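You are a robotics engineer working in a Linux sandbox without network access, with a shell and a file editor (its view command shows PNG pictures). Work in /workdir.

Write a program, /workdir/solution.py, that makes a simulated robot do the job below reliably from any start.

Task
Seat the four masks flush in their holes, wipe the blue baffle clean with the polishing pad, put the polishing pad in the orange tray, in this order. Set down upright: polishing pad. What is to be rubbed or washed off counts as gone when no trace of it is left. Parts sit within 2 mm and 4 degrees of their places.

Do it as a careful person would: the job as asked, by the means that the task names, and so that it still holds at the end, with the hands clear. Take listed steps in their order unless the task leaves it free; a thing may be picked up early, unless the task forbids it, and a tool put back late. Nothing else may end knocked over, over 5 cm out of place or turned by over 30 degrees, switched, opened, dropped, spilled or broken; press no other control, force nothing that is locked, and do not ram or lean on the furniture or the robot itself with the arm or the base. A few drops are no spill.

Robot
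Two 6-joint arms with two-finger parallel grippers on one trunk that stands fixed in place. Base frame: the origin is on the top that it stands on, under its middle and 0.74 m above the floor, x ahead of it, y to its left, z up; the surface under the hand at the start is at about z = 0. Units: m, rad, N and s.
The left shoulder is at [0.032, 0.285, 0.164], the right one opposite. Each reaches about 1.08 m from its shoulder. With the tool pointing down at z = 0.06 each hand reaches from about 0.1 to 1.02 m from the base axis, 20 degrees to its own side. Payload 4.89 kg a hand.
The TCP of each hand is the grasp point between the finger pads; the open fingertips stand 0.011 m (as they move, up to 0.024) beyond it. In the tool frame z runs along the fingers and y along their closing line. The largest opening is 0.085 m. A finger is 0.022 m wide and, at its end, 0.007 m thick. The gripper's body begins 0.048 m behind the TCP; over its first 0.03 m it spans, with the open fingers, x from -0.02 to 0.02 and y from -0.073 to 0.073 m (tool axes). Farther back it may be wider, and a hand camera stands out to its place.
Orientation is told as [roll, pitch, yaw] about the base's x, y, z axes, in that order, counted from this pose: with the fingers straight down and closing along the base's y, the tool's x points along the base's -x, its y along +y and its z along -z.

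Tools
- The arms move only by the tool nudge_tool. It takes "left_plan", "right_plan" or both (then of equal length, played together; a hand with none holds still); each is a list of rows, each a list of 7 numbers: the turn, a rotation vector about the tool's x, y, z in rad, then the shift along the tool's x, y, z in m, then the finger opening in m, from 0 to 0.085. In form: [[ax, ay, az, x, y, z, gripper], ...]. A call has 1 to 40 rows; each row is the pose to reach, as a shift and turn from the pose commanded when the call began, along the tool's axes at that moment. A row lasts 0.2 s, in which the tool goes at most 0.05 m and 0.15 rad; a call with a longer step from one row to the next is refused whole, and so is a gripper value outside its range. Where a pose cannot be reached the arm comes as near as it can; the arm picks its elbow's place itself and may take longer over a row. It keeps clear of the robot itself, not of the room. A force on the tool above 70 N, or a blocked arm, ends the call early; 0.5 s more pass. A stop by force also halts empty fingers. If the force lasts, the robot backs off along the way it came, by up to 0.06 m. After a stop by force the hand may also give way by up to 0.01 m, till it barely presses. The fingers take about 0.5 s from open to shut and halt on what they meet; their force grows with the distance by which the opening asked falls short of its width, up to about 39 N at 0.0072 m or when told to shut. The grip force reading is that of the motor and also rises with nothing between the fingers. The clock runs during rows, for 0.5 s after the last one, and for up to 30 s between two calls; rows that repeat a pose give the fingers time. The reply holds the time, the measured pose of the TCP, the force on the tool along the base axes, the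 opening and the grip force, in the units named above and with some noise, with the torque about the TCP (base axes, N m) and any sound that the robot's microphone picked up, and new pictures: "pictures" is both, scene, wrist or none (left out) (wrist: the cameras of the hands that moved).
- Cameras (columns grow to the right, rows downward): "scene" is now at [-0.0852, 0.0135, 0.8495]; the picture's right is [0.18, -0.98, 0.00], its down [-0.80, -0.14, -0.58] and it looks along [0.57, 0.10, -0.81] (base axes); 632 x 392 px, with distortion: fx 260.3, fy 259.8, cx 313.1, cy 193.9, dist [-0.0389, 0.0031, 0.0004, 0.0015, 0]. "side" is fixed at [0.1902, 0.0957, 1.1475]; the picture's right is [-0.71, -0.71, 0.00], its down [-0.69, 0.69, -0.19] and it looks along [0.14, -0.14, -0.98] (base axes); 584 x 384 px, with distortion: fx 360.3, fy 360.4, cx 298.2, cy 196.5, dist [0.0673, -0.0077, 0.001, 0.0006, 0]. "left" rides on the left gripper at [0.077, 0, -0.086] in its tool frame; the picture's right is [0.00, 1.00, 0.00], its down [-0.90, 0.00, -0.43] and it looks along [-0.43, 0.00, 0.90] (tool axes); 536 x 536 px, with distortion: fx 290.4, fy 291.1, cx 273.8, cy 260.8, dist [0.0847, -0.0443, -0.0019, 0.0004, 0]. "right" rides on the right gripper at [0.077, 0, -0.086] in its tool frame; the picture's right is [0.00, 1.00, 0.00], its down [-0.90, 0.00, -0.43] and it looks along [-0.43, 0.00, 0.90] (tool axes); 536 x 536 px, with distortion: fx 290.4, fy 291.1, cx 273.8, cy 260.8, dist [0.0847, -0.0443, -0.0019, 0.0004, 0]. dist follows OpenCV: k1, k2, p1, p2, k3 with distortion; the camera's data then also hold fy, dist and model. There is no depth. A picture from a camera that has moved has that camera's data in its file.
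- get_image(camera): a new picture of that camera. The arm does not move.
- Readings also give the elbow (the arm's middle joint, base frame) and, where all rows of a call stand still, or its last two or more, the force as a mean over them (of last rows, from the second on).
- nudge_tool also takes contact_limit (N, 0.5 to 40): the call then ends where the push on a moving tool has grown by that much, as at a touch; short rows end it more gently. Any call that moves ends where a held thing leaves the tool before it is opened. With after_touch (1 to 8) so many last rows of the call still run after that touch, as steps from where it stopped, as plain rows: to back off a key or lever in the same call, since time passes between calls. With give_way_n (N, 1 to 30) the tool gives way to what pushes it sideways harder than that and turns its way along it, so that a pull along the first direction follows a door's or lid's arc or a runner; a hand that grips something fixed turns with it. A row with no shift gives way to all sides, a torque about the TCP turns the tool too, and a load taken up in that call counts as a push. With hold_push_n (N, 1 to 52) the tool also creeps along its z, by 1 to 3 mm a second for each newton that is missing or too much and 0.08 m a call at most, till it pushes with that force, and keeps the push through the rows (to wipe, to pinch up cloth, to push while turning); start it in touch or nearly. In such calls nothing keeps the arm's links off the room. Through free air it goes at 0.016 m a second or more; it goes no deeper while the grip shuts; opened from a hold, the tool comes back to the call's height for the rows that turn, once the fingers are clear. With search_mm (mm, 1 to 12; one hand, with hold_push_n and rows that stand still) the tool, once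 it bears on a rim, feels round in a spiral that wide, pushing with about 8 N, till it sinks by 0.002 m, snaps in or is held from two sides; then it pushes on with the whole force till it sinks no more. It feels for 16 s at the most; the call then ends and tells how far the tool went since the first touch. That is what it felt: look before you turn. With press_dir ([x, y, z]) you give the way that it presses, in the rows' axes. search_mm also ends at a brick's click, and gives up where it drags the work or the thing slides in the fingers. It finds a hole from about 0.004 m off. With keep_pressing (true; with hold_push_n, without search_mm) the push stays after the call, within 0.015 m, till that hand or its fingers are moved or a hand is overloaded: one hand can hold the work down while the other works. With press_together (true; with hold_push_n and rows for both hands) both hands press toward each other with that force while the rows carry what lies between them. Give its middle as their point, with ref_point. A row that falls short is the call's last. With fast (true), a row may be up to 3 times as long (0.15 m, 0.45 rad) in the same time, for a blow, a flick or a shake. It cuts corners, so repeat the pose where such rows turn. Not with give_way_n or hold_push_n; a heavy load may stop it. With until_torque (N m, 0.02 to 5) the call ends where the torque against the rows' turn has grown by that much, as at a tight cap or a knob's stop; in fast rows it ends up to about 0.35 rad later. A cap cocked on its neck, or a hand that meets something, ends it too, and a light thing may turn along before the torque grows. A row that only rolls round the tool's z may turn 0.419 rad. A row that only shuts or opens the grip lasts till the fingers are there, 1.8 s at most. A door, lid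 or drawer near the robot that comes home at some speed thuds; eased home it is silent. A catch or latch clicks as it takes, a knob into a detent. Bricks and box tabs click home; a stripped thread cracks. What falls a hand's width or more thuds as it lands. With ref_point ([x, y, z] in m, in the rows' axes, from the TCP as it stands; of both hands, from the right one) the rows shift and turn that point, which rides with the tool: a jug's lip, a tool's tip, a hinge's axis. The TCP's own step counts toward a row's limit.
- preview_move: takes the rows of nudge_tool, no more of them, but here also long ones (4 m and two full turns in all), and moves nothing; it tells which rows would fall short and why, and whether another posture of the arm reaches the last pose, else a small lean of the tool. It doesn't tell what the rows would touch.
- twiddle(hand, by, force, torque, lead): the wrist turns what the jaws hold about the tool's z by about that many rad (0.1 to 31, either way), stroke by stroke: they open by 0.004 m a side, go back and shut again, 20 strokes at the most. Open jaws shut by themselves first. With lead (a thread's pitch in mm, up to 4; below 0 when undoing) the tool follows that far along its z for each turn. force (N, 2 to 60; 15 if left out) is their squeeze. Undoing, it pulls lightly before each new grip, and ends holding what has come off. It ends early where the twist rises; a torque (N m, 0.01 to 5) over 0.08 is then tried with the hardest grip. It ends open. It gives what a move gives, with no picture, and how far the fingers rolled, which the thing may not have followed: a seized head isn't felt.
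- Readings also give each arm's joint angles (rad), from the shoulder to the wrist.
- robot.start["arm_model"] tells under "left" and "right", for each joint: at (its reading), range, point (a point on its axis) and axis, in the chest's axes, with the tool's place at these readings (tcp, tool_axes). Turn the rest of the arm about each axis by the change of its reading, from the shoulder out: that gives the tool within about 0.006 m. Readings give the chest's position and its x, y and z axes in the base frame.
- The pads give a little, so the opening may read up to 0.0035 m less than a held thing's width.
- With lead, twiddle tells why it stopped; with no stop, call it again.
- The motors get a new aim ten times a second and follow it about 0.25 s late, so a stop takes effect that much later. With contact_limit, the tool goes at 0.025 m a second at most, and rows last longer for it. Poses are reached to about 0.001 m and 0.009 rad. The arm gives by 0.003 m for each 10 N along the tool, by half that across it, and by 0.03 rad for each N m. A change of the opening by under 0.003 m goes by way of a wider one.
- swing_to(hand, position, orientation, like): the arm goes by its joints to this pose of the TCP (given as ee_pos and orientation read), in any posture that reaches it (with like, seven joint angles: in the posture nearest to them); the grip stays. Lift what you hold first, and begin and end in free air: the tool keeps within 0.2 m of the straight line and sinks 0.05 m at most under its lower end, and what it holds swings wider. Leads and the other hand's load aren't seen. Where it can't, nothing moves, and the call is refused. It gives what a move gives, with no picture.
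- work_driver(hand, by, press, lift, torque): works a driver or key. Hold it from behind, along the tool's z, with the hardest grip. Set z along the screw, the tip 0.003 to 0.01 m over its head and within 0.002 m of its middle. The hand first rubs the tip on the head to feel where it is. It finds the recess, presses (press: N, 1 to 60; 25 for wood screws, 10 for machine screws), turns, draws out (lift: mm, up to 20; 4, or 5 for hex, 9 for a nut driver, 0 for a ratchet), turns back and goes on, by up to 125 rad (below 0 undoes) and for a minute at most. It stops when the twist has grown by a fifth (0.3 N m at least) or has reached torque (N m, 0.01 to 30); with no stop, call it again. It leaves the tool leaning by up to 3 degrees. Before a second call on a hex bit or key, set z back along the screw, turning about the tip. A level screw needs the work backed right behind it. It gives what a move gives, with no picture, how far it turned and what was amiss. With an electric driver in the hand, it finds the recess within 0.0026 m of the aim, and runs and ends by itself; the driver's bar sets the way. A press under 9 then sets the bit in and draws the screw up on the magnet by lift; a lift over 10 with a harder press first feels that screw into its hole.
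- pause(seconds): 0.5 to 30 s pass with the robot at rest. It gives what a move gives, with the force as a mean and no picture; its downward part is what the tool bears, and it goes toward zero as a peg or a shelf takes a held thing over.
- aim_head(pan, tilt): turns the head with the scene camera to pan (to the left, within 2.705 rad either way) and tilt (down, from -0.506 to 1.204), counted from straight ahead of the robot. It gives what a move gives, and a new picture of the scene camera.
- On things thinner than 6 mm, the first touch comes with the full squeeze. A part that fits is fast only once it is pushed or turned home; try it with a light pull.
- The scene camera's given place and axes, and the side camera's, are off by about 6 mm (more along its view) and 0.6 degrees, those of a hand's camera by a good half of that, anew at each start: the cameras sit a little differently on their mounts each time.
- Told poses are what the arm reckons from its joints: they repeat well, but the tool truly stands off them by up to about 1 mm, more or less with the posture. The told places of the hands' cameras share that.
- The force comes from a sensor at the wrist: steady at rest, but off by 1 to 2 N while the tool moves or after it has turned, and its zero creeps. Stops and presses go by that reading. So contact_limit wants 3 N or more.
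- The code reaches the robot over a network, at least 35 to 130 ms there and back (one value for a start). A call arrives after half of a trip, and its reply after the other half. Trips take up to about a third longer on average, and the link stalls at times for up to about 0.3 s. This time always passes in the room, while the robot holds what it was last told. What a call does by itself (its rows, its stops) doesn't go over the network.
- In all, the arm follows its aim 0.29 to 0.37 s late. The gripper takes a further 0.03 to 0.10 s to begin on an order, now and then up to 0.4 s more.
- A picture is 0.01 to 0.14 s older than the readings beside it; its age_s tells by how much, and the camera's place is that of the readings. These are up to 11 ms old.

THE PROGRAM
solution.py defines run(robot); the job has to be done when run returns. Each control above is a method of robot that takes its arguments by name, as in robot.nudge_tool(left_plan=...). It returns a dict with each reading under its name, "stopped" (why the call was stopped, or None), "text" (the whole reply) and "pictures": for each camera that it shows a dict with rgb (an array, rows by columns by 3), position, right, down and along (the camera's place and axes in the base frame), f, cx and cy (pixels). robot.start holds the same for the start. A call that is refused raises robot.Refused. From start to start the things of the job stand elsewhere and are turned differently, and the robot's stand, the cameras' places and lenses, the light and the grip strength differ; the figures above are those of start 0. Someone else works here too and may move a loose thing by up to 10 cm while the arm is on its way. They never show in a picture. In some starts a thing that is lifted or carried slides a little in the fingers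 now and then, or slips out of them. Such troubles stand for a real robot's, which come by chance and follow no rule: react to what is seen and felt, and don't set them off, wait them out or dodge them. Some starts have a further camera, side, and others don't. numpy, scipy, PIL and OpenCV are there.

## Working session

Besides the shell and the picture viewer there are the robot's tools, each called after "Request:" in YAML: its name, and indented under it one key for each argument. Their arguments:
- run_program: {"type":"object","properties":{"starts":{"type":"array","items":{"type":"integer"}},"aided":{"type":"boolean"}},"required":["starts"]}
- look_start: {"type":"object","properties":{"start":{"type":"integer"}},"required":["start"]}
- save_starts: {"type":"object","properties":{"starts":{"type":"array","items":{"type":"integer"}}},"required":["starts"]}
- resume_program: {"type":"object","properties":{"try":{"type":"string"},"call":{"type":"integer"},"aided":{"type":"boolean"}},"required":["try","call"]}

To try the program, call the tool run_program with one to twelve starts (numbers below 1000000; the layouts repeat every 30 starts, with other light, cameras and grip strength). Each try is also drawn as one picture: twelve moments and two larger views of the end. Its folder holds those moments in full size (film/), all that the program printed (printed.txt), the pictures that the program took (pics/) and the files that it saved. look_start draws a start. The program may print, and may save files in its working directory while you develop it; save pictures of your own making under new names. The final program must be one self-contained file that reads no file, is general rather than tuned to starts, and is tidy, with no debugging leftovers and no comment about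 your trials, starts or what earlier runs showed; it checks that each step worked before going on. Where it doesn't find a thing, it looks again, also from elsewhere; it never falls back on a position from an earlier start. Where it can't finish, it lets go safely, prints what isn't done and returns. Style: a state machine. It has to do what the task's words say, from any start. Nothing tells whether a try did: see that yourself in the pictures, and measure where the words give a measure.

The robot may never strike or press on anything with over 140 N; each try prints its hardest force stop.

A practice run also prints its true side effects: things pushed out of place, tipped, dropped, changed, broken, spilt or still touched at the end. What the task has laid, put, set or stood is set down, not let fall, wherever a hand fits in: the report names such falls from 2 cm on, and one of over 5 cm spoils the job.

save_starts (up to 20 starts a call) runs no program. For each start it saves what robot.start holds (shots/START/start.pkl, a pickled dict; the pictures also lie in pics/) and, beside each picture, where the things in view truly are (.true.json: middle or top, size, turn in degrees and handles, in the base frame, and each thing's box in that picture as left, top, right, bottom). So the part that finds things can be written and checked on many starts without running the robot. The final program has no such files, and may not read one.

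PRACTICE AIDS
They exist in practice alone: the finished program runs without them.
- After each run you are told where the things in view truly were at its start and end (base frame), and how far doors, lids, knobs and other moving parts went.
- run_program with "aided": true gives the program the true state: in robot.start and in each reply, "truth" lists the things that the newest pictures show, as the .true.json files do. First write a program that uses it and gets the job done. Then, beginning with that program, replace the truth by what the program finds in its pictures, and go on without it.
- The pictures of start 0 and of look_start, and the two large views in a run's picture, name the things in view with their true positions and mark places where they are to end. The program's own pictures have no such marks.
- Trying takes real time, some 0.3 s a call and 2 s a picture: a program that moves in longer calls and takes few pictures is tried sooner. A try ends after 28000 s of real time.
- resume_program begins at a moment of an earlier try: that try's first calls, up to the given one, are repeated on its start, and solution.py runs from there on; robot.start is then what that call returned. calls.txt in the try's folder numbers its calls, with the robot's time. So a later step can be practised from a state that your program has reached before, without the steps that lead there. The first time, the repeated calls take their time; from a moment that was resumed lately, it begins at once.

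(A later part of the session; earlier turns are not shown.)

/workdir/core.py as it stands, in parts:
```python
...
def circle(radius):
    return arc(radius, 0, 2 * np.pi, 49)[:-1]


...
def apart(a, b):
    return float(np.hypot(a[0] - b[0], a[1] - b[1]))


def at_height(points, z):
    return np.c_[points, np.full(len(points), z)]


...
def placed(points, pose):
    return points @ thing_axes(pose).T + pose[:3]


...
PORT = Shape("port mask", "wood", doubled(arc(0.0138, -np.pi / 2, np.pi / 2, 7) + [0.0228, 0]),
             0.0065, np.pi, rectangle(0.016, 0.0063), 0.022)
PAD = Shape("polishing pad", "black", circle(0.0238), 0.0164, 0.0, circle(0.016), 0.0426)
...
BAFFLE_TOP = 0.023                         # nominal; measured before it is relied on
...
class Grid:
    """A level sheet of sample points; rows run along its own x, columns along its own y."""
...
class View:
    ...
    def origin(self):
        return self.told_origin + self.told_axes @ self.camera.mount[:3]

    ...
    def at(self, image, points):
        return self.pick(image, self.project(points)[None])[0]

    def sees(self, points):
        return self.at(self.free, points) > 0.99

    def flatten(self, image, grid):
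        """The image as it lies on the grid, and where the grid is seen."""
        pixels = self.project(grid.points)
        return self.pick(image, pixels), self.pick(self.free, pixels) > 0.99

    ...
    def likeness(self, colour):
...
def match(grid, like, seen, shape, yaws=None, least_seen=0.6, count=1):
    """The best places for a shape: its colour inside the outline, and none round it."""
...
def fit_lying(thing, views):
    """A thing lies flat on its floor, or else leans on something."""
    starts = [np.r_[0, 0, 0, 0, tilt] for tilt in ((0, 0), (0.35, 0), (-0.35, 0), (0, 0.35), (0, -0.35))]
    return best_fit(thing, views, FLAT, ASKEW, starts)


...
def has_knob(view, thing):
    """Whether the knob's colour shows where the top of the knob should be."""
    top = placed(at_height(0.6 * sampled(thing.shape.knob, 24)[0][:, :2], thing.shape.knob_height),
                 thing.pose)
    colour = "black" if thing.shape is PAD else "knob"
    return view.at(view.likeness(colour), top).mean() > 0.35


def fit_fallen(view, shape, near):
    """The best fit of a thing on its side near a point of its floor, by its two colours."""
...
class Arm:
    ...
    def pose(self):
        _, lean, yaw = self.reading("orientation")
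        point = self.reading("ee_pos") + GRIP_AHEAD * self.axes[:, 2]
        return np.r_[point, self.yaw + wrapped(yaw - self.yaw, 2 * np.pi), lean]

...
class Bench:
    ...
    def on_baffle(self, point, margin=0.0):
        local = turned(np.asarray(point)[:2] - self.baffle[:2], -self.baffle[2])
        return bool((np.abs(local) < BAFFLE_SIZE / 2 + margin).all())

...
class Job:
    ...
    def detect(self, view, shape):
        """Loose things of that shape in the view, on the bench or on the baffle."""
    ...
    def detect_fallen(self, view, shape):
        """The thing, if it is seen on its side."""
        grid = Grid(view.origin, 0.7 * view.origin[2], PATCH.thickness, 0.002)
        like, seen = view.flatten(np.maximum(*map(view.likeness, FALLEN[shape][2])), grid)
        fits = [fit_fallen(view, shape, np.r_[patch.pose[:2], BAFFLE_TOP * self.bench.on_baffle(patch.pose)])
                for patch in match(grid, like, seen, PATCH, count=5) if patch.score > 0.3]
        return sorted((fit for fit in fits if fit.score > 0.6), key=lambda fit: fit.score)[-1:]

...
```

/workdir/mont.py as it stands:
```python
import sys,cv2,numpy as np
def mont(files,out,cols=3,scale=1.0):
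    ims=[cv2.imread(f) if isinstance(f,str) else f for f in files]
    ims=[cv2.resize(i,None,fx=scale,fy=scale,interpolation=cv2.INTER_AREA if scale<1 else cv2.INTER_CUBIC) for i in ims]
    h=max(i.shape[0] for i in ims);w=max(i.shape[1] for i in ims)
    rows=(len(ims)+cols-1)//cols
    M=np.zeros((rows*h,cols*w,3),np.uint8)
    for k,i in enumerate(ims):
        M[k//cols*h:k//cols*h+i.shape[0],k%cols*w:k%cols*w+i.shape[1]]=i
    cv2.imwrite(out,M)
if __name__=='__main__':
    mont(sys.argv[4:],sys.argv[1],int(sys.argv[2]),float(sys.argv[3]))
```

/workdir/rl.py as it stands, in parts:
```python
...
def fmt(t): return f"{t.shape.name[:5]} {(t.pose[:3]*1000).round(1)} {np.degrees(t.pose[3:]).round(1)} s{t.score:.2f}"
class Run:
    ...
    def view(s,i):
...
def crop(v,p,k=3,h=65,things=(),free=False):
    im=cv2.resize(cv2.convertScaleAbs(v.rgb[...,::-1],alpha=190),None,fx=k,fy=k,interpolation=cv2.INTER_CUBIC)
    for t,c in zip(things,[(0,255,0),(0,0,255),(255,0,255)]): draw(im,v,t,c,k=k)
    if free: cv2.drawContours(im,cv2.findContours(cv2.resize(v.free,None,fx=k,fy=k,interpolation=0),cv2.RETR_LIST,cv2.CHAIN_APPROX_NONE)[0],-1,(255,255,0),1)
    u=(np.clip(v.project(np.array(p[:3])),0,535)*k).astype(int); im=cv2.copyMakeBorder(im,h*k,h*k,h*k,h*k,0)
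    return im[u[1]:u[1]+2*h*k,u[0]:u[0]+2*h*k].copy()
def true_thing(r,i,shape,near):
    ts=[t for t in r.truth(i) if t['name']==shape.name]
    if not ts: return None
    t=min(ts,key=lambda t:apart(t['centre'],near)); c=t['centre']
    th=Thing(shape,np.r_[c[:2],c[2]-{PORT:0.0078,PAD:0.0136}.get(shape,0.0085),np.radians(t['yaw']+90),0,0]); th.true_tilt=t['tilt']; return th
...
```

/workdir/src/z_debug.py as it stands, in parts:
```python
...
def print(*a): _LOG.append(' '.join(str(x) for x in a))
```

Request:
run_program:
  starts: [3,6,7,10,12,16]
  aided: true

```text
start 3: the program ran to its end; ended at 608 s after 265 calls; force stops 0; side effects: none; picture: runs/014_start3/film.png
truly, at the start (base frame, m): woofer mask middle [0.191, 0.346, 0.014], turned -75.0 degrees; woofer mask middle [0.357, 0.347, 0.014], turned -89.0 degrees; tweeter mask middle [0.271, -0.252, 0.014], turned -53.0 degrees; port mask middle [0.138, -0.245, 0.013], turned -139.0 degrees; polishing pad middle [0.388, -0.253, 0.03], turned -117.0 degrees; blue baffle middle [0.302, 0.035, 0.014], turned -90.0 degrees; orange tray top [0.365, -0.37, 0.004], turned -90.0 degrees; leaflet middle [0.593, 0.066, 0.133], turned -94.0 degrees; notebook middle [0.6, -0.435, 0.007], turned -6.0 degrees; orange tray middle [0.365, -0.37, 0.009], turned -90.0 degrees
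truly, at the end (base frame, m): woofer mask middle [0.331, -0.048, 0.031], turned -75.0 degrees; woofer mask middle [0.331, 0.162, 0.031], turned -88.0 degrees; tweeter mask middle [0.331, 0.057, 0.031], turned -90.0 degrees; port mask middle [0.258, -0.091, 0.033], turned 89.0 degrees; polishing pad middle [0.388, -0.253, 0.03], turned -117.0 degrees; blue baffle middle [0.302, 0.035, 0.014], turned -90.0 degrees; orange tray top [0.365, -0.37, 0.004], turned -90.0 degrees; orange tray middle [0.365, -0.37, 0.009], turned -90.0 degrees; pen pot middle [0.61, 0.535, 0.049], turned -90.0 degrees; notebook middle [0.6, -0.435, 0.007], turned -6.0 degrees
Not done: a port mask is not seated; the baffle is not wiped clean; the pad is not upright in the tray

start 6: the program ran to its end; ended at 621 s after 270 calls; force stops 0; side effects: none; picture: runs/014_start6/film.png
truly, at the start (base frame, m): woofer mask middle [0.214, 0.371, 0.014], turned -62.0 degrees; woofer mask middle [0.469, 0.378, 0.014], turned -79.0 degrees; tweeter mask middle [0.24, -0.255, 0.014], turned -55.0 degrees; port mask middle [0.212, -0.392, 0.013], turned -100.0 degrees; polishing pad middle [0.333, -0.256, 0.03], turned -91.0 degrees; blue baffle middle [0.302, 0.035, 0.014], turned -90.0 degrees; orange tray top [0.365, -0.37, 0.004], turned -90.0 degrees; leaflet middle [0.541, 0.0, 0.133], turned -89.0 degrees; notebook middle [0.6, -0.435, 0.007], turned -6.0 degrees; orange tray middle [0.365, -0.37, 0.009], turned -90.0 degrees; pen pot middle [0.61, 0.535, 0.049], turned -90.0 degrees
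truly, at the end (base frame, m): woofer mask middle [0.33, -0.049, 0.031], turned -61.0 degrees; woofer mask middle [0.33, 0.162, 0.031], turned -79.0 degrees; tweeter mask middle [0.331, 0.057, 0.031], turned -90.0 degrees; port mask middle [0.257, -0.091, 0.033], turned 92.0 degrees; polishing pad middle [0.333, -0.256, 0.03], turned -91.0 degrees; blue baffle middle [0.302, 0.035, 0.014], turned -90.0 degrees; orange tray top [0.365, -0.37, 0.004], turned -90.0 degrees; orange tray middle [0.365, -0.37, 0.009], turned -90.0 degrees; pen pot middle [0.61, 0.535, 0.049], turned -90.0 degrees; notebook middle [0.6, -0.435, 0.007], turned -6.0 degrees
Not done: a port mask is not seated; the baffle is not wiped clean; the pad is not upright in the tray

start 7: the program ran to its end; ended at 568 s after 252 calls; force stops 0; side effects: none; picture: runs/014_start7/film.png
truly, at the start (base frame, m): woofer mask middle [0.256, 0.359, 0.014], turned -109.0 degrees; woofer mask middle [0.439, 0.343, 0.014], turned -117.0 degrees; tweeter mask middle [0.19, -0.251, 0.014], turned -80.0 degrees; port mask middle [0.239, -0.403, 0.013], turned -111.0 degrees; polishing pad middle [0.356, -0.26, 0.03], turned -90.0 degrees; blue baffle middle [0.302, 0.035, 0.014], turned -90.0 degrees; orange tray top [0.365, -0.37, 0.004], turned -90.0 degrees; leaflet middle [0.574, 0.031, 0.133], turned -87.0 degrees; notebook middle [0.6, -0.435, 0.007], turned -6.0 degrees; orange tray middle [0.365, -0.37, 0.009], turned -90.0 degrees
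truly, at the end (base frame, m): woofer mask middle [0.33, -0.048, 0.031], turned -109.0 degrees; woofer mask middle [0.33, 0.162, 0.031], turned -117.0 degrees; tweeter mask middle [0.33, 0.057, 0.031], turned -90.0 degrees; port mask middle [0.331, -0.14, 0.03], turned -90.0 degrees; polishing pad middle [0.363, -0.371, 0.034], turned -135.0 degrees; blue baffle middle [0.302, 0.035, 0.014], turned -90.0 degrees; orange tray top [0.366, -0.371, 0.004], turned -90.0 degrees; orange tray middle [0.366, -0.371, 0.009], turned -90.0 degrees; pen pot middle [0.61, 0.535, 0.049], turned -90.0 degrees; notebook middle [0.6, -0.435, 0.007], turned -6.0 degrees
Done: masks seated, baffle clean, pad upright in the tray.

start 10: the program ran to its end; ended at 614 s after 282 calls; force stops 0; side effects: none; picture: runs/014_start10/film.png
truly, at the start (base frame, m): woofer mask middle [0.238, 0.373, 0.014], turned -84.0 degrees; woofer mask middle [0.483, 0.339, 0.014], turned -97.0 degrees; tweeter mask middle [0.239, -0.257, 0.014], turned -60.0 degrees; port mask middle [0.224, -0.387, 0.013], turned -102.0 degrees; polishing pad middle [0.382, -0.248, 0.03], turned -119.0 degrees; blue baffle middle [0.302, 0.035, 0.014], turned -90.0 degrees; orange tray top [0.365, -0.37, 0.004], turned -90.0 degrees; leaflet middle [0.577, -0.032, 0.133], turned -95.0 degrees; orange tray middle [0.365, -0.37, 0.009], turned -90.0 degrees; notebook middle [0.6, -0.435, 0.007], turned -6.0 degrees
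truly, at the end (base frame, m): woofer mask middle [0.33, -0.048, 0.031], turned -83.0 degrees; woofer mask middle [0.33, 0.162, 0.031], turned -96.0 degrees; tweeter mask middle [0.331, 0.057, 0.031], turned -90.0 degrees; port mask middle [0.33, -0.14, 0.03], turned -90.0 degrees; polishing pad middle [0.371, -0.386, 0.034], turned -165.0 degrees; blue baffle middle [0.302, 0.035, 0.014], turned -90.0 degrees; orange tray top [0.374, -0.387, 0.004], turned -83.0 degrees; orange tray middle [0.374, -0.387, 0.009], turned -83.0 degrees; pen pot middle [0.61, 0.535, 0.049], turned -90.0 degrees; notebook middle [0.6, -0.435, 0.007], turned -6.0 degrees
Done: masks seated, baffle clean, pad upright in the tray.

start 12: the program ran to its end; ended at 563 s after 251 calls; force stops 0; side effects: none; picture: runs/014_start12/film.png
truly, at the start (base frame, m): woofer mask middle [0.244, 0.383, 0.014], turned -116.0 degrees; woofer mask middle [0.435, 0.378, 0.014], turned -59.0 degrees; tweeter mask middle [0.24, -0.255, 0.014], turned -55.0 degrees; port mask middle [0.191, -0.38, 0.013], turned -105.0 degrees; polishing pad middle [0.371, -0.26, 0.03], turned -76.0 degrees; blue baffle middle [0.302, 0.035, 0.014], turned -90.0 degrees; orange tray top [0.365, -0.37, 0.004], turned -90.0 degrees; leaflet middle [0.58, -0.027, 0.133], turned -98.0 degrees; notebook middle [0.6, -0.435, 0.007], turned -6.0 degrees; orange tray middle [0.365, -0.37, 0.009], turned -90.0 degrees
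truly, at the end (base frame, m): woofer mask middle [0.33, -0.048, 0.031], turned -116.0 degrees; woofer mask middle [0.33, 0.162, 0.031], turned -59.0 degrees; tweeter mask middle [0.331, 0.057, 0.031], turned -90.0 degrees; port mask middle [0.331, -0.14, 0.03], turned -90.0 degrees; polishing pad middle [0.381, -0.396, 0.034], turned -121.0 degrees; blue baffle middle [0.302, 0.035, 0.014], turned -90.0 degrees; orange tray top [0.384, -0.399, 0.004], turned -79.0 degrees; orange tray middle [0.384, -0.399, 0.009], turned -79.0 degrees; pen pot middle [0.61, 0.535, 0.049], turned -90.0 degrees; notebook middle [0.6, -0.435, 0.007], turned -6.0 degrees
Done: masks seated, baffle clean, pad upright in the tray.

start 16: the program ran to its end; ended at 585 s after 256 calls; force stops 0; side effects: none; picture: runs/014_start16/film.png
truly, at the start (base frame, m): woofer mask middle [0.261, 0.389, 0.014], turned -97.0 degrees; woofer mask middle [0.428, 0.357, 0.014], turned -124.0 degrees; tweeter mask middle [0.238, -0.258, 0.014], turned -52.0 degrees; port mask middle [0.241, -0.367, 0.013], turned -127.0 degrees; polishing pad middle [0.39, -0.237, 0.03], turned -83.0 degrees; blue baffle middle [0.302, 0.035, 0.014], turned -90.0 degrees; orange tray top [0.365, -0.37, 0.004], turned -90.0 degrees; leaflet middle [0.559, 0.042, 0.133], turned -84.0 degrees; notebook middle [0.6, -0.435, 0.007], turned -6.0 degrees; orange tray middle [0.365, -0.37, 0.009], turned -90.0 degrees
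truly, at the end (base frame, m): woofer mask middle [0.33, -0.048, 0.031], turned -98.0 degrees; woofer mask middle [0.331, 0.162, 0.031], turned -124.0 degrees; tweeter mask middle [0.33, 0.057, 0.031], turned -90.0 degrees; port mask middle [0.33, -0.14, 0.03], turned -91.0 degrees; polishing pad middle [0.377, -0.394, 0.034], turned -75.0 degrees; blue baffle middle [0.302, 0.035, 0.014], turned -90.0 degrees; orange tray top [0.38, -0.396, 0.004], turned -80.0 degrees; orange tray middle [0.38, -0.396, 0.009], turned -80.0 degrees; pen pot middle [0.61, 0.535, 0.049], turned -90.0 degrees; notebook middle [0.6, -0.435, 0.007], turned -6.0 degrees
Done: masks seated, baffle clean, pad upright in the tray.
```

```bash
cd /workdir && python3 odd.py 014 | cut -c1-220 | head -120
```

```text
== 014_start3
[190s c90 v31] CARRY right DROP tweet [258.1 -94.7 41.4] [18. -0. 0.3] s1.00
[215s c95 v31] ALIGN right  held tweet [329.8 56.8 29.6] [ 0.9 -0.2 -1.1] s0.97 d [ -0.5 -0.3 -11.7] [ 1.1 -0.2 -1. ] TRUE [0.329, 0.057, 0.038] yaw 1.0 tilt 0
[249s c117 v38] CARRY right DROP port [ 199.4 -183.9 40.3] [159.2 0.1 0.2] s1.00
[249s c117 v38] CARRY right carry: the port mask has left the fingers
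[372s c167 v54] APPROACH left the port mask is not where it was seen; looking again
[558s c244 v91] APPROACH left the port mask is not where it was seen; looking again
[598s c262 v99] GIVE_UP right Not done: a port mask is not seated; the baffle is not wiped clean; the pad is not upright in the tray
== 014_start6
[196s c88 v30] CARRY right DROP tweet [ 241. -185.8 40.6] [27. 0. -0.] s1.00
[196s c88 v30] CARRY right carry: the tweeter mask has left the fingers
[290s c130 v42] CARRY right DROP port [ 239.8 -184.4 41. ] [178.3 0. 0.1] s1.00
[290s c130 v42] CARRY right carry: the port mask met something on its way
[348s c153 v46] CARRY right DROP port [ 238.2 -186.8 40.5] [178.1 0. 0.2] s1.00
[348s c153 v46] CARRY right carry: the port mask has left the fingers
[450s c194 v58] APPROACH right the port mask is not where it was seen; looking again
[490s c213 v67] APPROACH right the port mask is not where it was seen; looking again
[603s c260 v89] APPROACH right  preview right hand would fall short: row 30, 31, 32 (row 30: joint 6 at its end (1 is at the shoulder); short by 0.002 m and 0.768 rad; another posture of the
[603s c260 v89] APPROACH right  preview right hand would fall short: row 30, 31, 32 (row 30: joint 6 at its end (1 is at the shoulder); short by 0.001 m and 0.733 rad; another posture of the
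[603s c260 v89] APPROACH right the port mask is not where it was seen; looking again
[611s c267 v91] GIVE_UP right Not done: a port mask is not seated; the baffle is not wiped clean; the pad is not upright in the tray
== 014_start7
[197s c88 v30] CARRY right DROP tweet [ 201.5 -186.9 40.7] [ 7.8 0. -0.1] s1.00
[197s c88 v30] CARRY right carry: the tweeter mask has left the fingers
[296s c134 v44] CARRY right DROP port [ 243.8 -183.8 40.8] [176.5 -0. -0.1] s1.00
[296s c134 v44] CARRY right carry: the port mask met something on its way
[355s c157 v48] CARRY right DROP port [ 240.2 -338.8 25.4] [163.7 0. 0.1] s1.00
[355s c157 v48] CARRY right carry: the port mask has left the fingers
[438s c199 v60] WIPE right DROP polis [ 257.7 -183.5 50.7] [-44.9 0. -0.1] s1.00
[516s c227 v66] STOW right DROP polis [ 256.8 -179.1 50.4] [ 0. -0. -0.] s1.00
== 014_start10
[198s c90 v31] CARRY right DROP tweet [ 240.2 -187.6 40.7] [23.3 0.1 -0.2] s1.00
[198s c90 v31] CARRY right carry: the tweeter mask has left the fingers
[291s c132 v43] CARRY right DROP port [ 241.2 -180.8 40.8] [178.2 0. 0.2] s1.00
[291s c132 v43] CARRY right carry: the port mask met something on its way
[349s c155 v47] CARRY right DROP port [ 242. -180.6 41.1] [177.6 0. 0.2] s1.00
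[369s c160 v47] ALIGN right  held port [ 330. -141.1 31.9] [-181.7 0. 0.3] s0.90 d [ 0.4 -0.1 -9.7] [-2.1 0. 0.1] TRUE [0.33, -0.14, 0.038] yaw -2.0 tilt 1
[396s c181 v54] WIPE right DROP polis [ 258.7 -184.5 49.8] [-0.1 -0. -0.1] s1.00
[396s c181 v54] WIPE right wipe: the polishing pad met something on its way
[514s c225 v64] STOW right DROP polis [ 258.5 -179.4 50.6] [-45. -0. 0.1] s1.00
[545s c237 v66] CHECK_STOW right the pad does not stand in the tray
== 014_start12
[192s c90 v31] CARRY right DROP tweet [ 239.8 -180. 39.8] [27. 0.1 -0.2] s1.00
[192s c90 v31] CARRY right carry: the tweeter mask has left the fingers
[284s c132 v43] CARRY right DROP port [ 236.5 -176.7 40.4] [180. 0. 0.] s1.00
[284s c132 v43] CARRY right carry: the port mask met something on its way
[340s c155 v47] CARRY right DROP port [ 235.2 -182. 41.2] [-0.3 0. 0.3] s1.00
[340s c155 v47] CARRY right carry: the port mask met something on its way
[422s c186 v53] CHECK_SEAT right  CHECK port [ 330.4 -139.8 21.9] [-0.5 -0.1 -0.5] s0.67 d [0.9 0.2 0. ] hi 0.3 TRUE [0.331, -0.14, 0.03] yaw 0.0 tilt 0
[439s c200 v58] WIPE right DROP polis [ 257.3 -177.4 51. ] [-44.7 -0. 0.1] s1.00
[516s c228 v64] STOW right DROP polis [ 257.7 -177.8 50.7] [-0. -0. 0.1] s1.00
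[550s c244 v68] CHECK_ALL right  CHECK port [ 330.2 -141.2 19.3] [ 0.4 -2.9 -0.9] s0.83 d [ 0.6 -1.2 -2.6] hi 3.6 TRUE [0.331, -0.14, 0.03] yaw 0.0 tilt 0
== 014_start16
[195s c90 v31] CARRY right DROP tweet [ 238.8 -176. 39.5] [28.3 0. -0. ] s1.00
[195s c90 v31] CARRY right carry: the tweeter mask met something on its way
[297s c134 v42] CARRY right DROP port [ 243.9 -182.9 39.9] [173.1 -0. -0.1] s1.00
[297s c134 v42] CARRY right carry: the port mask met something on its way
[352s c156 v46] CARRY right DROP port [ 244.7 -182.6 39.6] [172.5 0. 0.2] s1.00
[352s c156 v46] CARRY right carry: the port mask met something on its way
[451s c200 v57] WIPE right DROP polis [ 256.2 -178.6 50. ] [ 0.6 0. -0.1] s1.00
[531s c229 v63] STOW right DROP polis [ 257.1 -182.2 50.4] [-0.5 0. -0. ] s1.00
```

```bash
cd /workdir && awk '/DROP port/{f=1} f' runs/014_start3/log.txt | sed 's/  */ /g; s/; the commanded.*//' | cut -c1-240 | head -70
```

```text
DROP port [ 199.4 -183.9 40.3] [159.2 0.1 0.2] s1.00
carry: the port mask has left the fingers
[258s cpu33 c120 v38] RECOVER right
 note port [ 188.7 -212.9 13. ] [330. 96.3 -55.6] s0.76 | orang [ 357.9 -368.3 18. ] [0. 0. 0.] s0.74
[270s cpu36 c126 v39] SURVEY right
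 shift [[-0.2, -0.2], [-0.1, -0.2], [-0.1, -0.2], [-0.1, -0.2]] s0.99
 note port [ 188.8 -212.4 13. ] [330. 96.3 -55.6] s0.62
 open True
[275s cpu38 c128 v40] CHOOSE right
[275s cpu38 c128 v40] LOCATE right
 note port [ 189.2 -213.4 13. ] [330. 96.3 -55.6] s0.78 | polis [ 386.7 -252.8 16.2] [ 0.1 -0. -0. ] s1.39
[281s cpu40 c130 v41] APPROACH right
 grasp [ 0.1783 -0.2324 0.0185] [60. 15.] room [0.076 0. ] TRUE [0.185, -0.219, 0.01] yaw 148.0 tilt 111
[286s cpu40 c132 v41] GRIP right
 nudge {'contact_limit': 8.0} F [-0.4 0.1 -0.1] w 0.052 [ 0.1779 -0.2324 0.0184 1.047 0.262 ] 
[294s cpu40 c136 v41] STAND_UP right
 nudge {'contact_limit': 5.0} F [ 0. 1. -0.3] w 0.032 port [258.6 -84.6 48.9] [-0.1 69.1 -0.1] s1.00 
 nudge {'contact_limit': 5.0} F [ 0.1 -0.2 0.7] w 0.032 port [258.5 -84.7 36. ] [-0.3 69.2 -0.3] s1.00 stopped in row 9 (right hand): the force on the tool changed 
 note orang [ 363.1 -347.9 18. ] [0. 0. 0.] s0.77
[313s cpu43 c142 v42] LOCATE right
 note polis [ 387.4 -253.1 16.4] [-0. 0. -0.] s1.71 | orang [ 361.2 -368.9 18. ] [0. 0. 0.] s0.95
 note polis [ 387.5 -252.5 16.4] [-0. -0. -0.] s1.80 | orang [ 364. -369.7 18. ] [0. 0. 0.] s0.95
 note orang [ 362. -362.8 18. ] [0. 0. 0.] s0.91
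 note polis [ 386.9 -252.8 16.4] [-0. -0. -0.] s1.65 | orang [ 359.4 -367.9 18. ] [0. 0. 0.] s0.87
 note polis [ 387.1 -253. 16.3] [-0. 0. 0.] s1.61 | orang [ 362.8 -370.5 18. ] [0. 0. 0.] s0.96
 note polis [ 387.5 -253. 16.4] [ 0. -0. -0.] s1.60 | orang [ 365.5 -372.1 18. ] [0. 0. 0.] s0.97
 note 
 note 
 note port [258.4 -80.5 34.3] [-2. 29.4 -0.1] s1.36
 note orang [ 363.5 -338.3 18. ] [9. 0. 0.] s0.66
[363s cpu63 c163 v52] SURVEY left
 shift [[0.0, 0.1], [0.0, 0.1], [0.0, 0.1], [0.0, 0.1]] s0.97
 note port [257.8 -80.1 33.5] [-5. 34.6 3.3] s1.28
 open True
[368s cpu65 c165 v53] CHOOSE left
[368s cpu65 c165 v53] LOCATE left
 note port [250.7 -96.6 23.8] [-1.7 0.1 21.9] s1.20 | orang [ 362.2 -338.4 18. ] [9. 0. 0.] s0.67
[372s cpu67 c167 v54] APPROACH left
 note 
the port mask is not where it was seen; looking again
 note orang [ 360.9 -365.3 18. ] [0. 0. 0.] s0.86
[380s cpu72 c172 v56] LOCATE left
 note orang [ 362.2 -340.9 18. ] [9. 0. 0.] s0.69
[392s cpu74 c175 v57] SURVEY right
 shift [[0.1, -0.3], [0.2, -0.3], [0.1, -0.3], [0.2, -0.3]] s0.97
 note port [259.1 -82.8 36.7] [-3.1 13.6 3.1] s1.37
 open True
[396s cpu76 c177 v58] CHOOSE right
[396s cpu76 c177 v58] LOCATE right
 note orang [ 361.5 -334.3 18. ] [9. 0. 0.] s0.62
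[400s cpu79 c179 v59] SURVEY right
 shift [[-0.1, -0.0], [0.1, -0.0], [-0.0, -0.0], [0.1, -0.0]] s0.97
 note 
 open True
[405s cpu81 c181 v60] CHOOSE right
[405s cpu81 c181 v60] LOCATE right
 note polis [ 387.3 -253.1 16.4] [-0. -0. 0.] s1.69 | orang [ 361.9 -370.4 18. ] [0. 0. 0.] s0.96
 note polis [ 387.4 -252.5 16.4] [-0. -0. -0.] s1.77 | orang [ 364. -370.6 18. ] [0. 0. 0.] s0.95
 note port [255.7 -99.5 24.3] [-1.4 -7.8 37. ] s1.31 | polis [ 386.9 -253. 16.3] [-0. -0. -0.] s1.56 | orang [ 362.1 -362.4 18. ] [0. 0. 0.] s0.89
 note orang [ 362.7 -342. 18. ] [9. 0. 0.] s0.71
[426s cpu90 c189 v64] SURVEY right
 shift [[-0.1, -0.2], [-0.0, -0.2], [-0.1, -0.2], [-0.0, -0.2]] s0.97
 note 
 open True
[430s cpu93 c191 v65] CHOOSE right
[430s cpu93 c191 v65] LOCATE right
 note polis [ 387. -252.9 16.4] [ 0. -0. -0.] s1.73 | orang [ 361.1 -370.7 18. ] [0. 0. 0.] s0.95
 note polis [ 387.4 -252.7 16.4] [ 0. -0. -0.] s1.76 | orang [ 363.5 -370.7 18. ] [0. 0. 0.] s0.95
 note port [258.5 -99. 24.7] [-1.1 -6.8 2.2] s1.18 | orang [ 362.6 -362.3 18. ] [0. 0. 0.] s0.90
 note orang [ 364.1 -342.5 18. ] [9. 0. 0.] s0.71
```

```bash
cd /workdir && for s in 10 12; do awk '/STOW right/{f=1} f' runs/014_start$s/log.txt | sed 's/  */ /g; s/; the commanded.*//' | cut -c1-240 | head -18; echo; done
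```

```text
[514s cpu57 c225 v64] STOW right
 nudge {'contact_limit': 5.0} F [-0.1 0. -0.5] w 0.0311 polis [ 258.5 -179.4 50.6] [-45. -0. 0.1] s1.00 
DROP polis [ 258.5 -179.4 50.6] [-45. -0. 0.1] s1.00
 nudge {'contact_limit': 5.0} F [-0.3 0.1 -0.1] w 0.0308 polis [ 328.1 -324.4 45.7] [-45.4 0. 0. ] s1.00 
 nudge {'contact_limit': 5.0} F [ 0. 0. -0.2] w 0.0308 polis [ 363.2 -369.9 47.5] [-44.9 -0. 0. ] s1.00 
 tray orang [ 372.2 -386.7 18. ] [9. 0. 0.] s0.95
[535s cpu57 c231 v65] STOW right
 nudge {'contact_limit': 5.0} F [-0.1 0.3 -0.1] w 0.0308 polis [ 372.3 -386.1 46.9] [-45.4 0. 0. ] s1.00 
 nudge {'contact_limit': 5.0} F [ 0.3 -0.1 1. ] w 0.0308 polis [ 372.2 -386.1 31.7] [-45.4 0. 0. ] s1.00 stopped in row 10 (right hand): the force on the tool change 
 nudge {'hold_push_n': 8.0} F [-1. 0.3 6.6] w 0.0308 polis [ 372.4 -386.1 31.7] [-45.4 0. 0. ] s1.00 
 tray orang [ 372.2 -388.2 18. ] [9. 0. 0.] s0.90
[545s cpu57 c237 v66] CHECK_STOW right
 note orang [ 373.6 -387.9 18. ] [9. 0. 0.] s0.78
the pad does not stand in the tray
[549s cpu58 c241 v68] CHOOSE right
[549s cpu58 c241 v68] LOCATE right
 note orang [ 371.8 -387.4 18. ] [9. 0. 0.] s0.74
 note orang [ 372.2 -387.4 18. ] [9. 0. 0.] s0.77

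[516s cpu62 c228 v64] STOW right
 nudge {'contact_limit': 5.0} F [-0.2 -1.1 -0.3] w 0.032 polis [ 257.7 -177.8 50.7] [-0. -0. 0.1] s1.00 
DROP polis [ 257.7 -177.8 50.7] [-0. -0. 0.1] s1.00
 nudge {'contact_limit': 5.0} F [ 0.1 -0.6 -0.6] w 0.032 polis [ 326.7 -324.6 44.3] [-0.5 0. 0.2] s1.00 
 nudge {'contact_limit': 5.0} F [-0.6 0.8 0.2] w 0.032 polis [ 362.5 -370.3 47.9] [ 0.2 0. -0.3] s1.00 
 tray orang [ 381.9 -396.2 18. ] [9. 0. 0.] s0.85
[536s cpu62 c234 v65] STOW right
 nudge {'contact_limit': 5.0} F [ 0.1 0.2 -0.1] w 0.032 polis [ 382. -395.8 46.8] [-0.3 0. 0.2] s1.00 
 nudge {'contact_limit': 5.0} F [ 0.7 -0.3 0.6] w 0.032 polis [ 382.2 -396.5 31.7] [-0.3 0. 0.2] s1.00 stopped in row 10 (right hand): the force on the tool change 
 nudge {'hold_push_n': 8.0} F [-1.1 0.6 6.7] w 0.032 polis [ 382.4 -396.5 31.6] [-0.3 0. 0.3] s1.00 
 tray orang [ 383.4 -399.2 18. ] [9. 0. 0.] s0.89
[546s cpu62 c240 v66] CHECK_STOW right
 note polis [ 380.8 -395.6 16.5] [-0. 0. 0.] s1.73 | orang [ 384.4 -398.8 18. ] [9. 0. 0.] s0.77
 CHECK polis [ 380.9 -395.6 16.6] [-0.3 0. 1.2] s0.89 d [ 0.1 -0. 0.1] hi 0.6 TRUE [0.381, -0.396, 0.034] yaw -31.0 tilt 0
[550s cpu62 c244 v68] CHOOSE right
[550s cpu62 c244 v68] CHECK_ALL right
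 dirt 0 judged 38119
 CHECK woofe [329.5 -48. 22.6] [ 0.9 0. -0.4] s0.92 d [-0.1 -0.1 0.8] hi 1.1 TRUE [0.33, -0.048, 0.031] yaw -26.0 tilt 0
```

```bash
cd /workdir && cat > t12.py <<'EOF'
import core
from rl import *
ims=[]
for d,ii in (('014_start3',(41,51,52,53,57,61)),('014_start6',(53,54,55,56,57,58))):
  r=Run(d)
  for i in ii:
    v=r.view(i); t=true_thing(r,i,PORT,[.25,-.09])
    if t is None: continue
    f=fit_fallen(v,PORT,np.r_[t.pose[:2],BAFFLE_TOP*r.job.bench.on_baffle(t.pose)])
    print(d,i,r.meta[i]['state'],fmt(f),t.true_tilt,[fmt(x) for x in r.job.detect(v,PORT)],[fmt(x) for x in r.job.detect_fallen(v,PORT)])
    ims.append(crop(v,t.pose,k=2,h=55))
    rgb=v.rgb; v.rgb=np.dstack([v.likeness('knob'),v.likeness('plate'),0*v.likeness('knob')]).astype(np.float32); ims.append(crop(v,t.pose,k=2,h=55))
mont(ims,'v/a.png',6,1)
EOF
python3 t12.py
```

```text
014_start3 41 stand_up port  [259.5 -85.   36. ] [  0.  111.2   0. ] s0.51 111 [] []
014_start3 51 locate port  [258.  -83.5  36. ] [  0.  111.2   0. ] s0.49 111 [] []
014_start3 52 survey port  [259.5 -83.5  36. ] [  0.  111.2   0. ] s0.45 111 ['port  [257.8 -80.1  33.5] [-5.  34.6  3.3] s1.28'] []
014_start3 53 locate port  [259.5 -85.   36. ] [  0.  111.2   0. ] s0.50 111 ['port  [250.7 -96.6  23.8] [-1.7  0.1 21.9] s1.20'] []
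014_start3 57 survey port  [259.5 -83.5  36. ] [  0.  111.2   0. ] s0.46 111 ['port  [259.1 -82.8  36.7] [-3.1 13.6  3.1] s1.37'] []
014_start3 61 locate port  [258.  -80.5  36. ] [345.  107.4 -28.8] s0.54 111 [] []
014_start6 53 locate port  [258.5 -86.5  36. ] [  0.  111.2   0. ] s0.51 111 [] []
014_start6 54 survey port  [255.5 -83.5  36. ] [  0.  111.2   0. ] s0.47 111 ['port  [255.8 -84.   34. ] [-0.1 12.7  6. ] s1.35'] []
014_start6 55 locate port  [258.5 -85.   36. ] [  0.  111.2   0. ] s0.50 111 [] []
014_start6 56 survey port  [258.5 -85.   36. ] [  7.5 110.2  14.5] s0.44 111 ['port  [256.  -81.4  33.7] [-2.5 32.6  7.6] s1.37'] []
014_start6 57 locate port  [258.5 -85.   36. ] [  0.  111.2   0. ] s0.50 111 [] []
014_start6 58 approach port  [257. -85.  36.] [  0.  111.2   0. ] s0.55 111 [] []
```

View /workdir/v/a.png

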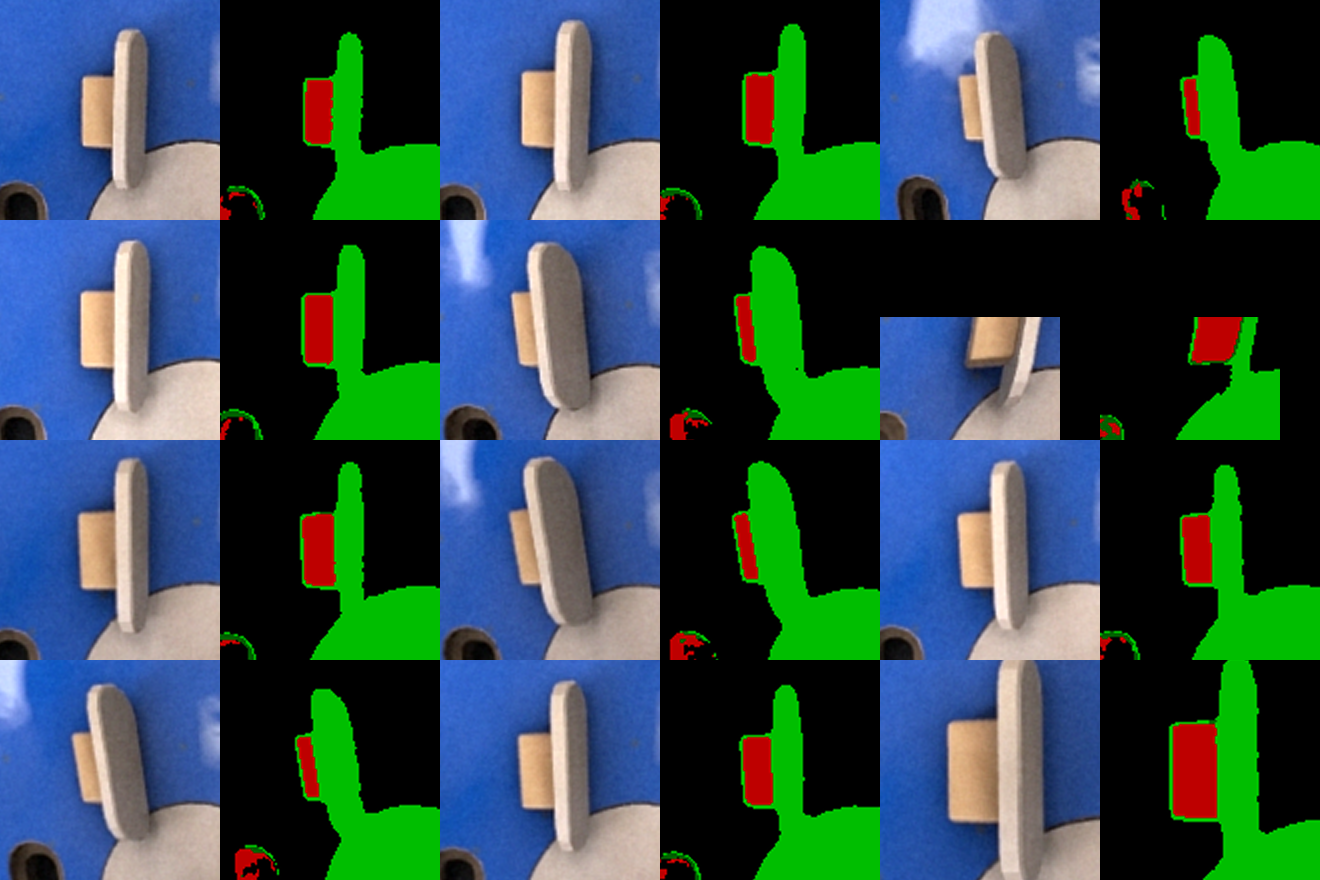

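```bash
cd /workdir && awk '/STOW right/{f=1} f' runs/014_start10/log.txt | sed 's/  */ /g; s/; the commanded.*//' | cut -c1-240 | sed -n 15,45p; cat > t13.py <<'EOF'
import core
from rl import *
ims=[]
r=Run('014_start10')
for i in (66,67,68,69,70,71):
    v=r.view(i); t=true_thing(r,i,PAD,[.37,-.37])
    if t is None: continue
    grid=Grid(v.origin,0.3,PAD.thickness,0.002); m=match(grid,*v.flatten(v.likeness('black'),grid),PAD,count=3)
    print(i,fmt(t),[(fmt(x),fmt(fit_lying(x,[v])),has_knob(v,fit_lying(x,[v]))) for x in m[:2]])
    ims.append(crop(v,t.pose,k=2,h=55))
    v.rgb=np.dstack([v.likeness('black')]*3).astype(np.float32); ims.append(crop(v,t.pose,k=2,h=55))
mont(ims,'v/a.png',6,1)
EOF
python3 t13.py
```

```text
[549s cpu58 c241 v68] CHOOSE right
[549s cpu58 c241 v68] LOCATE right
 note orang [ 371.8 -387.4 18. ] [9. 0. 0.] s0.74
 note orang [ 372.2 -387.4 18. ] [9. 0. 0.] s0.77
 note orang [ 372.8 -380.1 18. ] [9. 0. 0.] s0.60
 note 
 note polis [ 372.9 -386.1 16.3] [-0. 0. -0.] s1.49 | orang [ 371.4 -388.1 18. ] [9. 0. 0.] s0.77
 note polis [ 372.7 -386.9 16.5] [-0. -0. -0.] s1.67 | orang [ 373.1 -387.2 18. ] [9. 0. 0.] s0.78
[571s cpu64 c253 v74] APPROACH right
 note polis [ 372.9 -386.6 19. ] [ 1. -0.3 0.6] s1.56 | orang [ 370.9 -386.6 18. ] [9. 0. 0.] s0.71
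 grasp [ 0.3731 -0.3864 0.0423] [0. 0.] room [0.102 0. ] TRUE [0.373, -0.386, 0.034] yaw -75.0 tilt 0
[574s cpu64 c256 v75] GRIP right
 nudge {'contact_limit': 8.0} F [ 0.4 0.1 -0.1] w 0.0525 [ 0.3733 -0.3857 0.0423 0.007 -0.004 ] 
[581s cpu64 c260 v75] CHECK_GRIP right
 held polis [ 372.4 -386.6 33.4] [0.9 0.1 0.7] s0.90 d [-0.4 -0.5 1.4] [-0.1 0.1 0.1] TRUE [0.373, -0.386, 0.047] yaw -75.0 tilt 0
[581s cpu64 c261 v76] STOW right
 nudge {'contact_limit': 5.0} F [ 0.4 -0.1 -0.8] w 0.0308 polis [ 371.2 -386.1 47.9] [0.5 0. 0.1] s1.00 
 nudge {'contact_limit': 5.0} F [-0.2 0.1 1.2] w 0.0308 polis [ 370.9 -386.2 19. ] [0.5 0. 0. ] s1.00 stopped in row 17 (right hand): the force on the tool change 
 nudge {'hold_push_n': 8.0} F [-1.5 1. 9.2] w 0.0308 polis [ 371.1 -386.3 18.8] [0.5 0. 0.2] s1.00 
 tray orang [ 372.4 -388.1 18. ] [9. 0. 0.] s0.89
[593s cpu64 c267 v77] CHECK_STOW right
 note polis [ 370.6 -387. 16.6] [-0. 0. 0.] s1.65 | orang [ 372.3 -387.8 18. ] [9. 0. 0.] s0.78
 CHECK polis [ 370.8 -386.9 19. ] [ 1.6 -0.8 0.5] s0.85 d [0.2 0.1 2.5] hi 2.8 TRUE [0.371, -0.386, 0.034] yaw -75.0 tilt 0
[596s cpu65 c271 v79] CHOOSE right
[596s cpu65 c271 v79] CHECK_ALL right
 dirt 0 judged 42244
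 CHECK woofe [329.7 -48.9 24. ] [ 0. 0.3 -0.4] s0.94 d [-0.2 0. 0.7] hi 1.2 TRUE [0.33, -0.048, 0.031] yaw 7.0 tilt 0
 open False
 open False
 open False
 CHECK woofe [330.1 160.8 24.6] [-0.7 0.5 0.4] s0.95 d [ 0.1 -0.5 1.3] hi 1.9 TRUE [0.33, 0.162, 0.031] yaw -6.0 tilt 0
66 polis [ 373.  -386.    20.4] [-75.   0.   0.] s1.00 [('polis [ 375.3 -386.3   16.4] [0. 0. 0.] s0.79', 'polis [ 373.8 -386.5   16.7] [-0.  -0.   0.1] s0.82', np.True_), ('polis [ 543.3 -348.3   16.4] [0. 0. 0.] s0.39', 'polis [ 542.9 -349.7   16.4] [-0.  0.  0.] s0.16', np.True_)]
67 polis [ 373.  -386.    20.4] [-75.   0.   0.] s1.00 [('polis [ 370.4 -385.1   16.4] [0. 0. 0.] s0.49', 'polis [ 372.5 -386.5   16.5] [-0.  0. -0.] s0.89', np.False_), ('polis [ 552.4 -349.1   16.4] [0. 0. 0.] s0.37', 'polis [ 556.5 -353.8   16.4] [-0.  0. -0.] s0.19', np.True_)]
68 polis [ 373.  -386.    20.4] [-75.   0.   0.] s1.00 [('polis [ 373.8 -387.4   16.4] [0. 0. 0.] s0.68', 'polis [ 374.1 -387.4   16.3] [ 0. -0. -0.] s0.92', np.False_), ('polis [  99.8 -581.4   16.4] [0. 0. 0.] s0.32', 'polis [ 103.1 -587.3   16.4] [0. 0. 0.] s0.17', np.False_)]
69 polis [ 373.  -386.    20.4] [-75.   0.   0.] s1.00 [('polis [ 268.2 -587.4   16.4] [0. 0. 0.] s0.53', 'polis [ 276.7 -588.8   16.4] [ 0. -0. -0.] s0.14', np.False_), ('polis [ 372.2 -383.4   16.4] [0. 0. 0.] s0.45', 'polis [ 372.1 -387.4   16.4] [ 0.  0. -0.] s0.90', np.False_)]
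70 polis [ 373.  -386.    20.4] [-75.   0.   0.] s1.00 [('polis [186.8 163.9  16.4] [0. 0. 0.] s0.14', 'polis [182.1 165.   16.4] [ 0. -0. -0.] s0.04', np.False_), ('polis [ 186.8 -100.1   16.4] [0. 0. 0.] s0.13', 'polis [ 186.9 -102.7   16.4] [-0. -0. -0.] s0.06', np.False_)]
71 polis [ 373.  -386.    20.4] [-75.   0.   0.] s1.00 [('polis [ 374.6 -389.6   16.4] [0. 0. 0.] s0.80', 'polis [ 375.  -389.5   16.3] [-0.  0.  0.] s0.58', np.False_), ('polis [  66.6 -359.6   16.4] [0. 0. 0.] s0.44', 'polis [  71.8 -362.1   16.4] [0. 0. 0.] s0.10', np.True_)]
```

View /workdir/v/a.png

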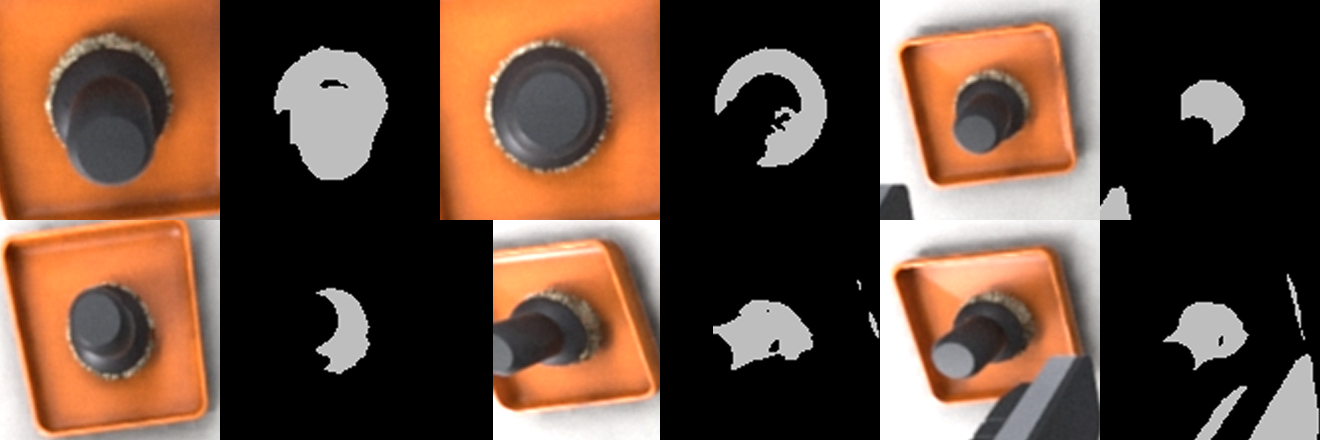

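```bash
cd /workdir && cat > t14.py <<'EOF'
import core
from rl import *
from multiprocessing import Pool
def one(d):
    r=Run(d); out=[]
    for i,m in enumerate(r.meta):
        if m['arm']!='right' or m['state'] not in('locate','approach','check_stow','recover') : continue
        t=true_thing(r,i,PAD,[.37,-.37])
        if t is None or t.true_tilt>5: continue
        v=r.view(i)
        if apart(v.origin,t.pose)>0.6*v.origin[2]: continue
        top=placed(at_height(0.6*circle(0.016),0.0426),t.pose); ring=placed(at_height(circle(0.034),-0.016),t.pose)
        if not v.sees(top).all(): continue
        red,yel,b=v.tones
        px=cv2.GaussianBlur(v.rgb,(0,0),2)[:297].reshape(-1,3); light=px[px.min(1)>=np.percentile(px.min(1),45)]
        out.append((np.median(v.at(b,top)),np.median(v.at(red+yel,top)),np.percentile(v.at(b,ring),20),np.median(light), v.camera.white.mean()))
    o=np.array(out)
    return d[5:],len(o),o[:,0].max().round(2),o[:,1].min().round(2),o[:,1].max().round(2),'ring',o[:,2].min().round(2),'bench',o[:,3].min().round(2),o[:,3].max().round(2),'rel',(o[:,0]/o[:,3]).max().round(2),(o[:,2]/o[:,3]).min().round(2),o[0,4].round()
with Pool(8) as p:
    for x in p.map(one,sorted(glob.glob('runs/009*')+glob.glob('runs/01[0-4]*'))): print(*x)
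EOF
nproc; python3 t14.py
```

```text
2multiprocessing.pool.RemoteTraceback: 
"""
Traceback (most recent call last):
  File "/workdir/t14.py", line 18, in one
    return d[5:],len(o),o[:,0].max().round(2),o[:,1].min().round(2),o[:,1].max().round(2),'ring',o[:,2].min().round(2),'bench',o[:,3].min().round(2),o[:,3].max().round(2),'rel',(o[:,0]/o[:,3]).max().round(2),(o[:,2]/o[:,3]).min().round(2),o[0,4].round()
                        ~^^^^^
IndexError: too many indices for array: array is 1-dimensional, but 2 were indexed
"""

The above exception was the direct cause of the following exception:

Traceback (most recent call last):
  File "/workdir/t14.py", line 20, in <module>
    for x in p.map(one,sorted(glob.glob('runs/009*')+glob.glob('runs/01[0-4]*'))): print(*x)
             ~~~~~^^^^^^^^^^^^^^^^^^^^^^^^^^^^^^^^^^^^^^^^^^^^^^^^^^^^^^^^^^^^^^^
IndexError: too many indices for array: array is 1-dimensional, but 2 were indexed
```

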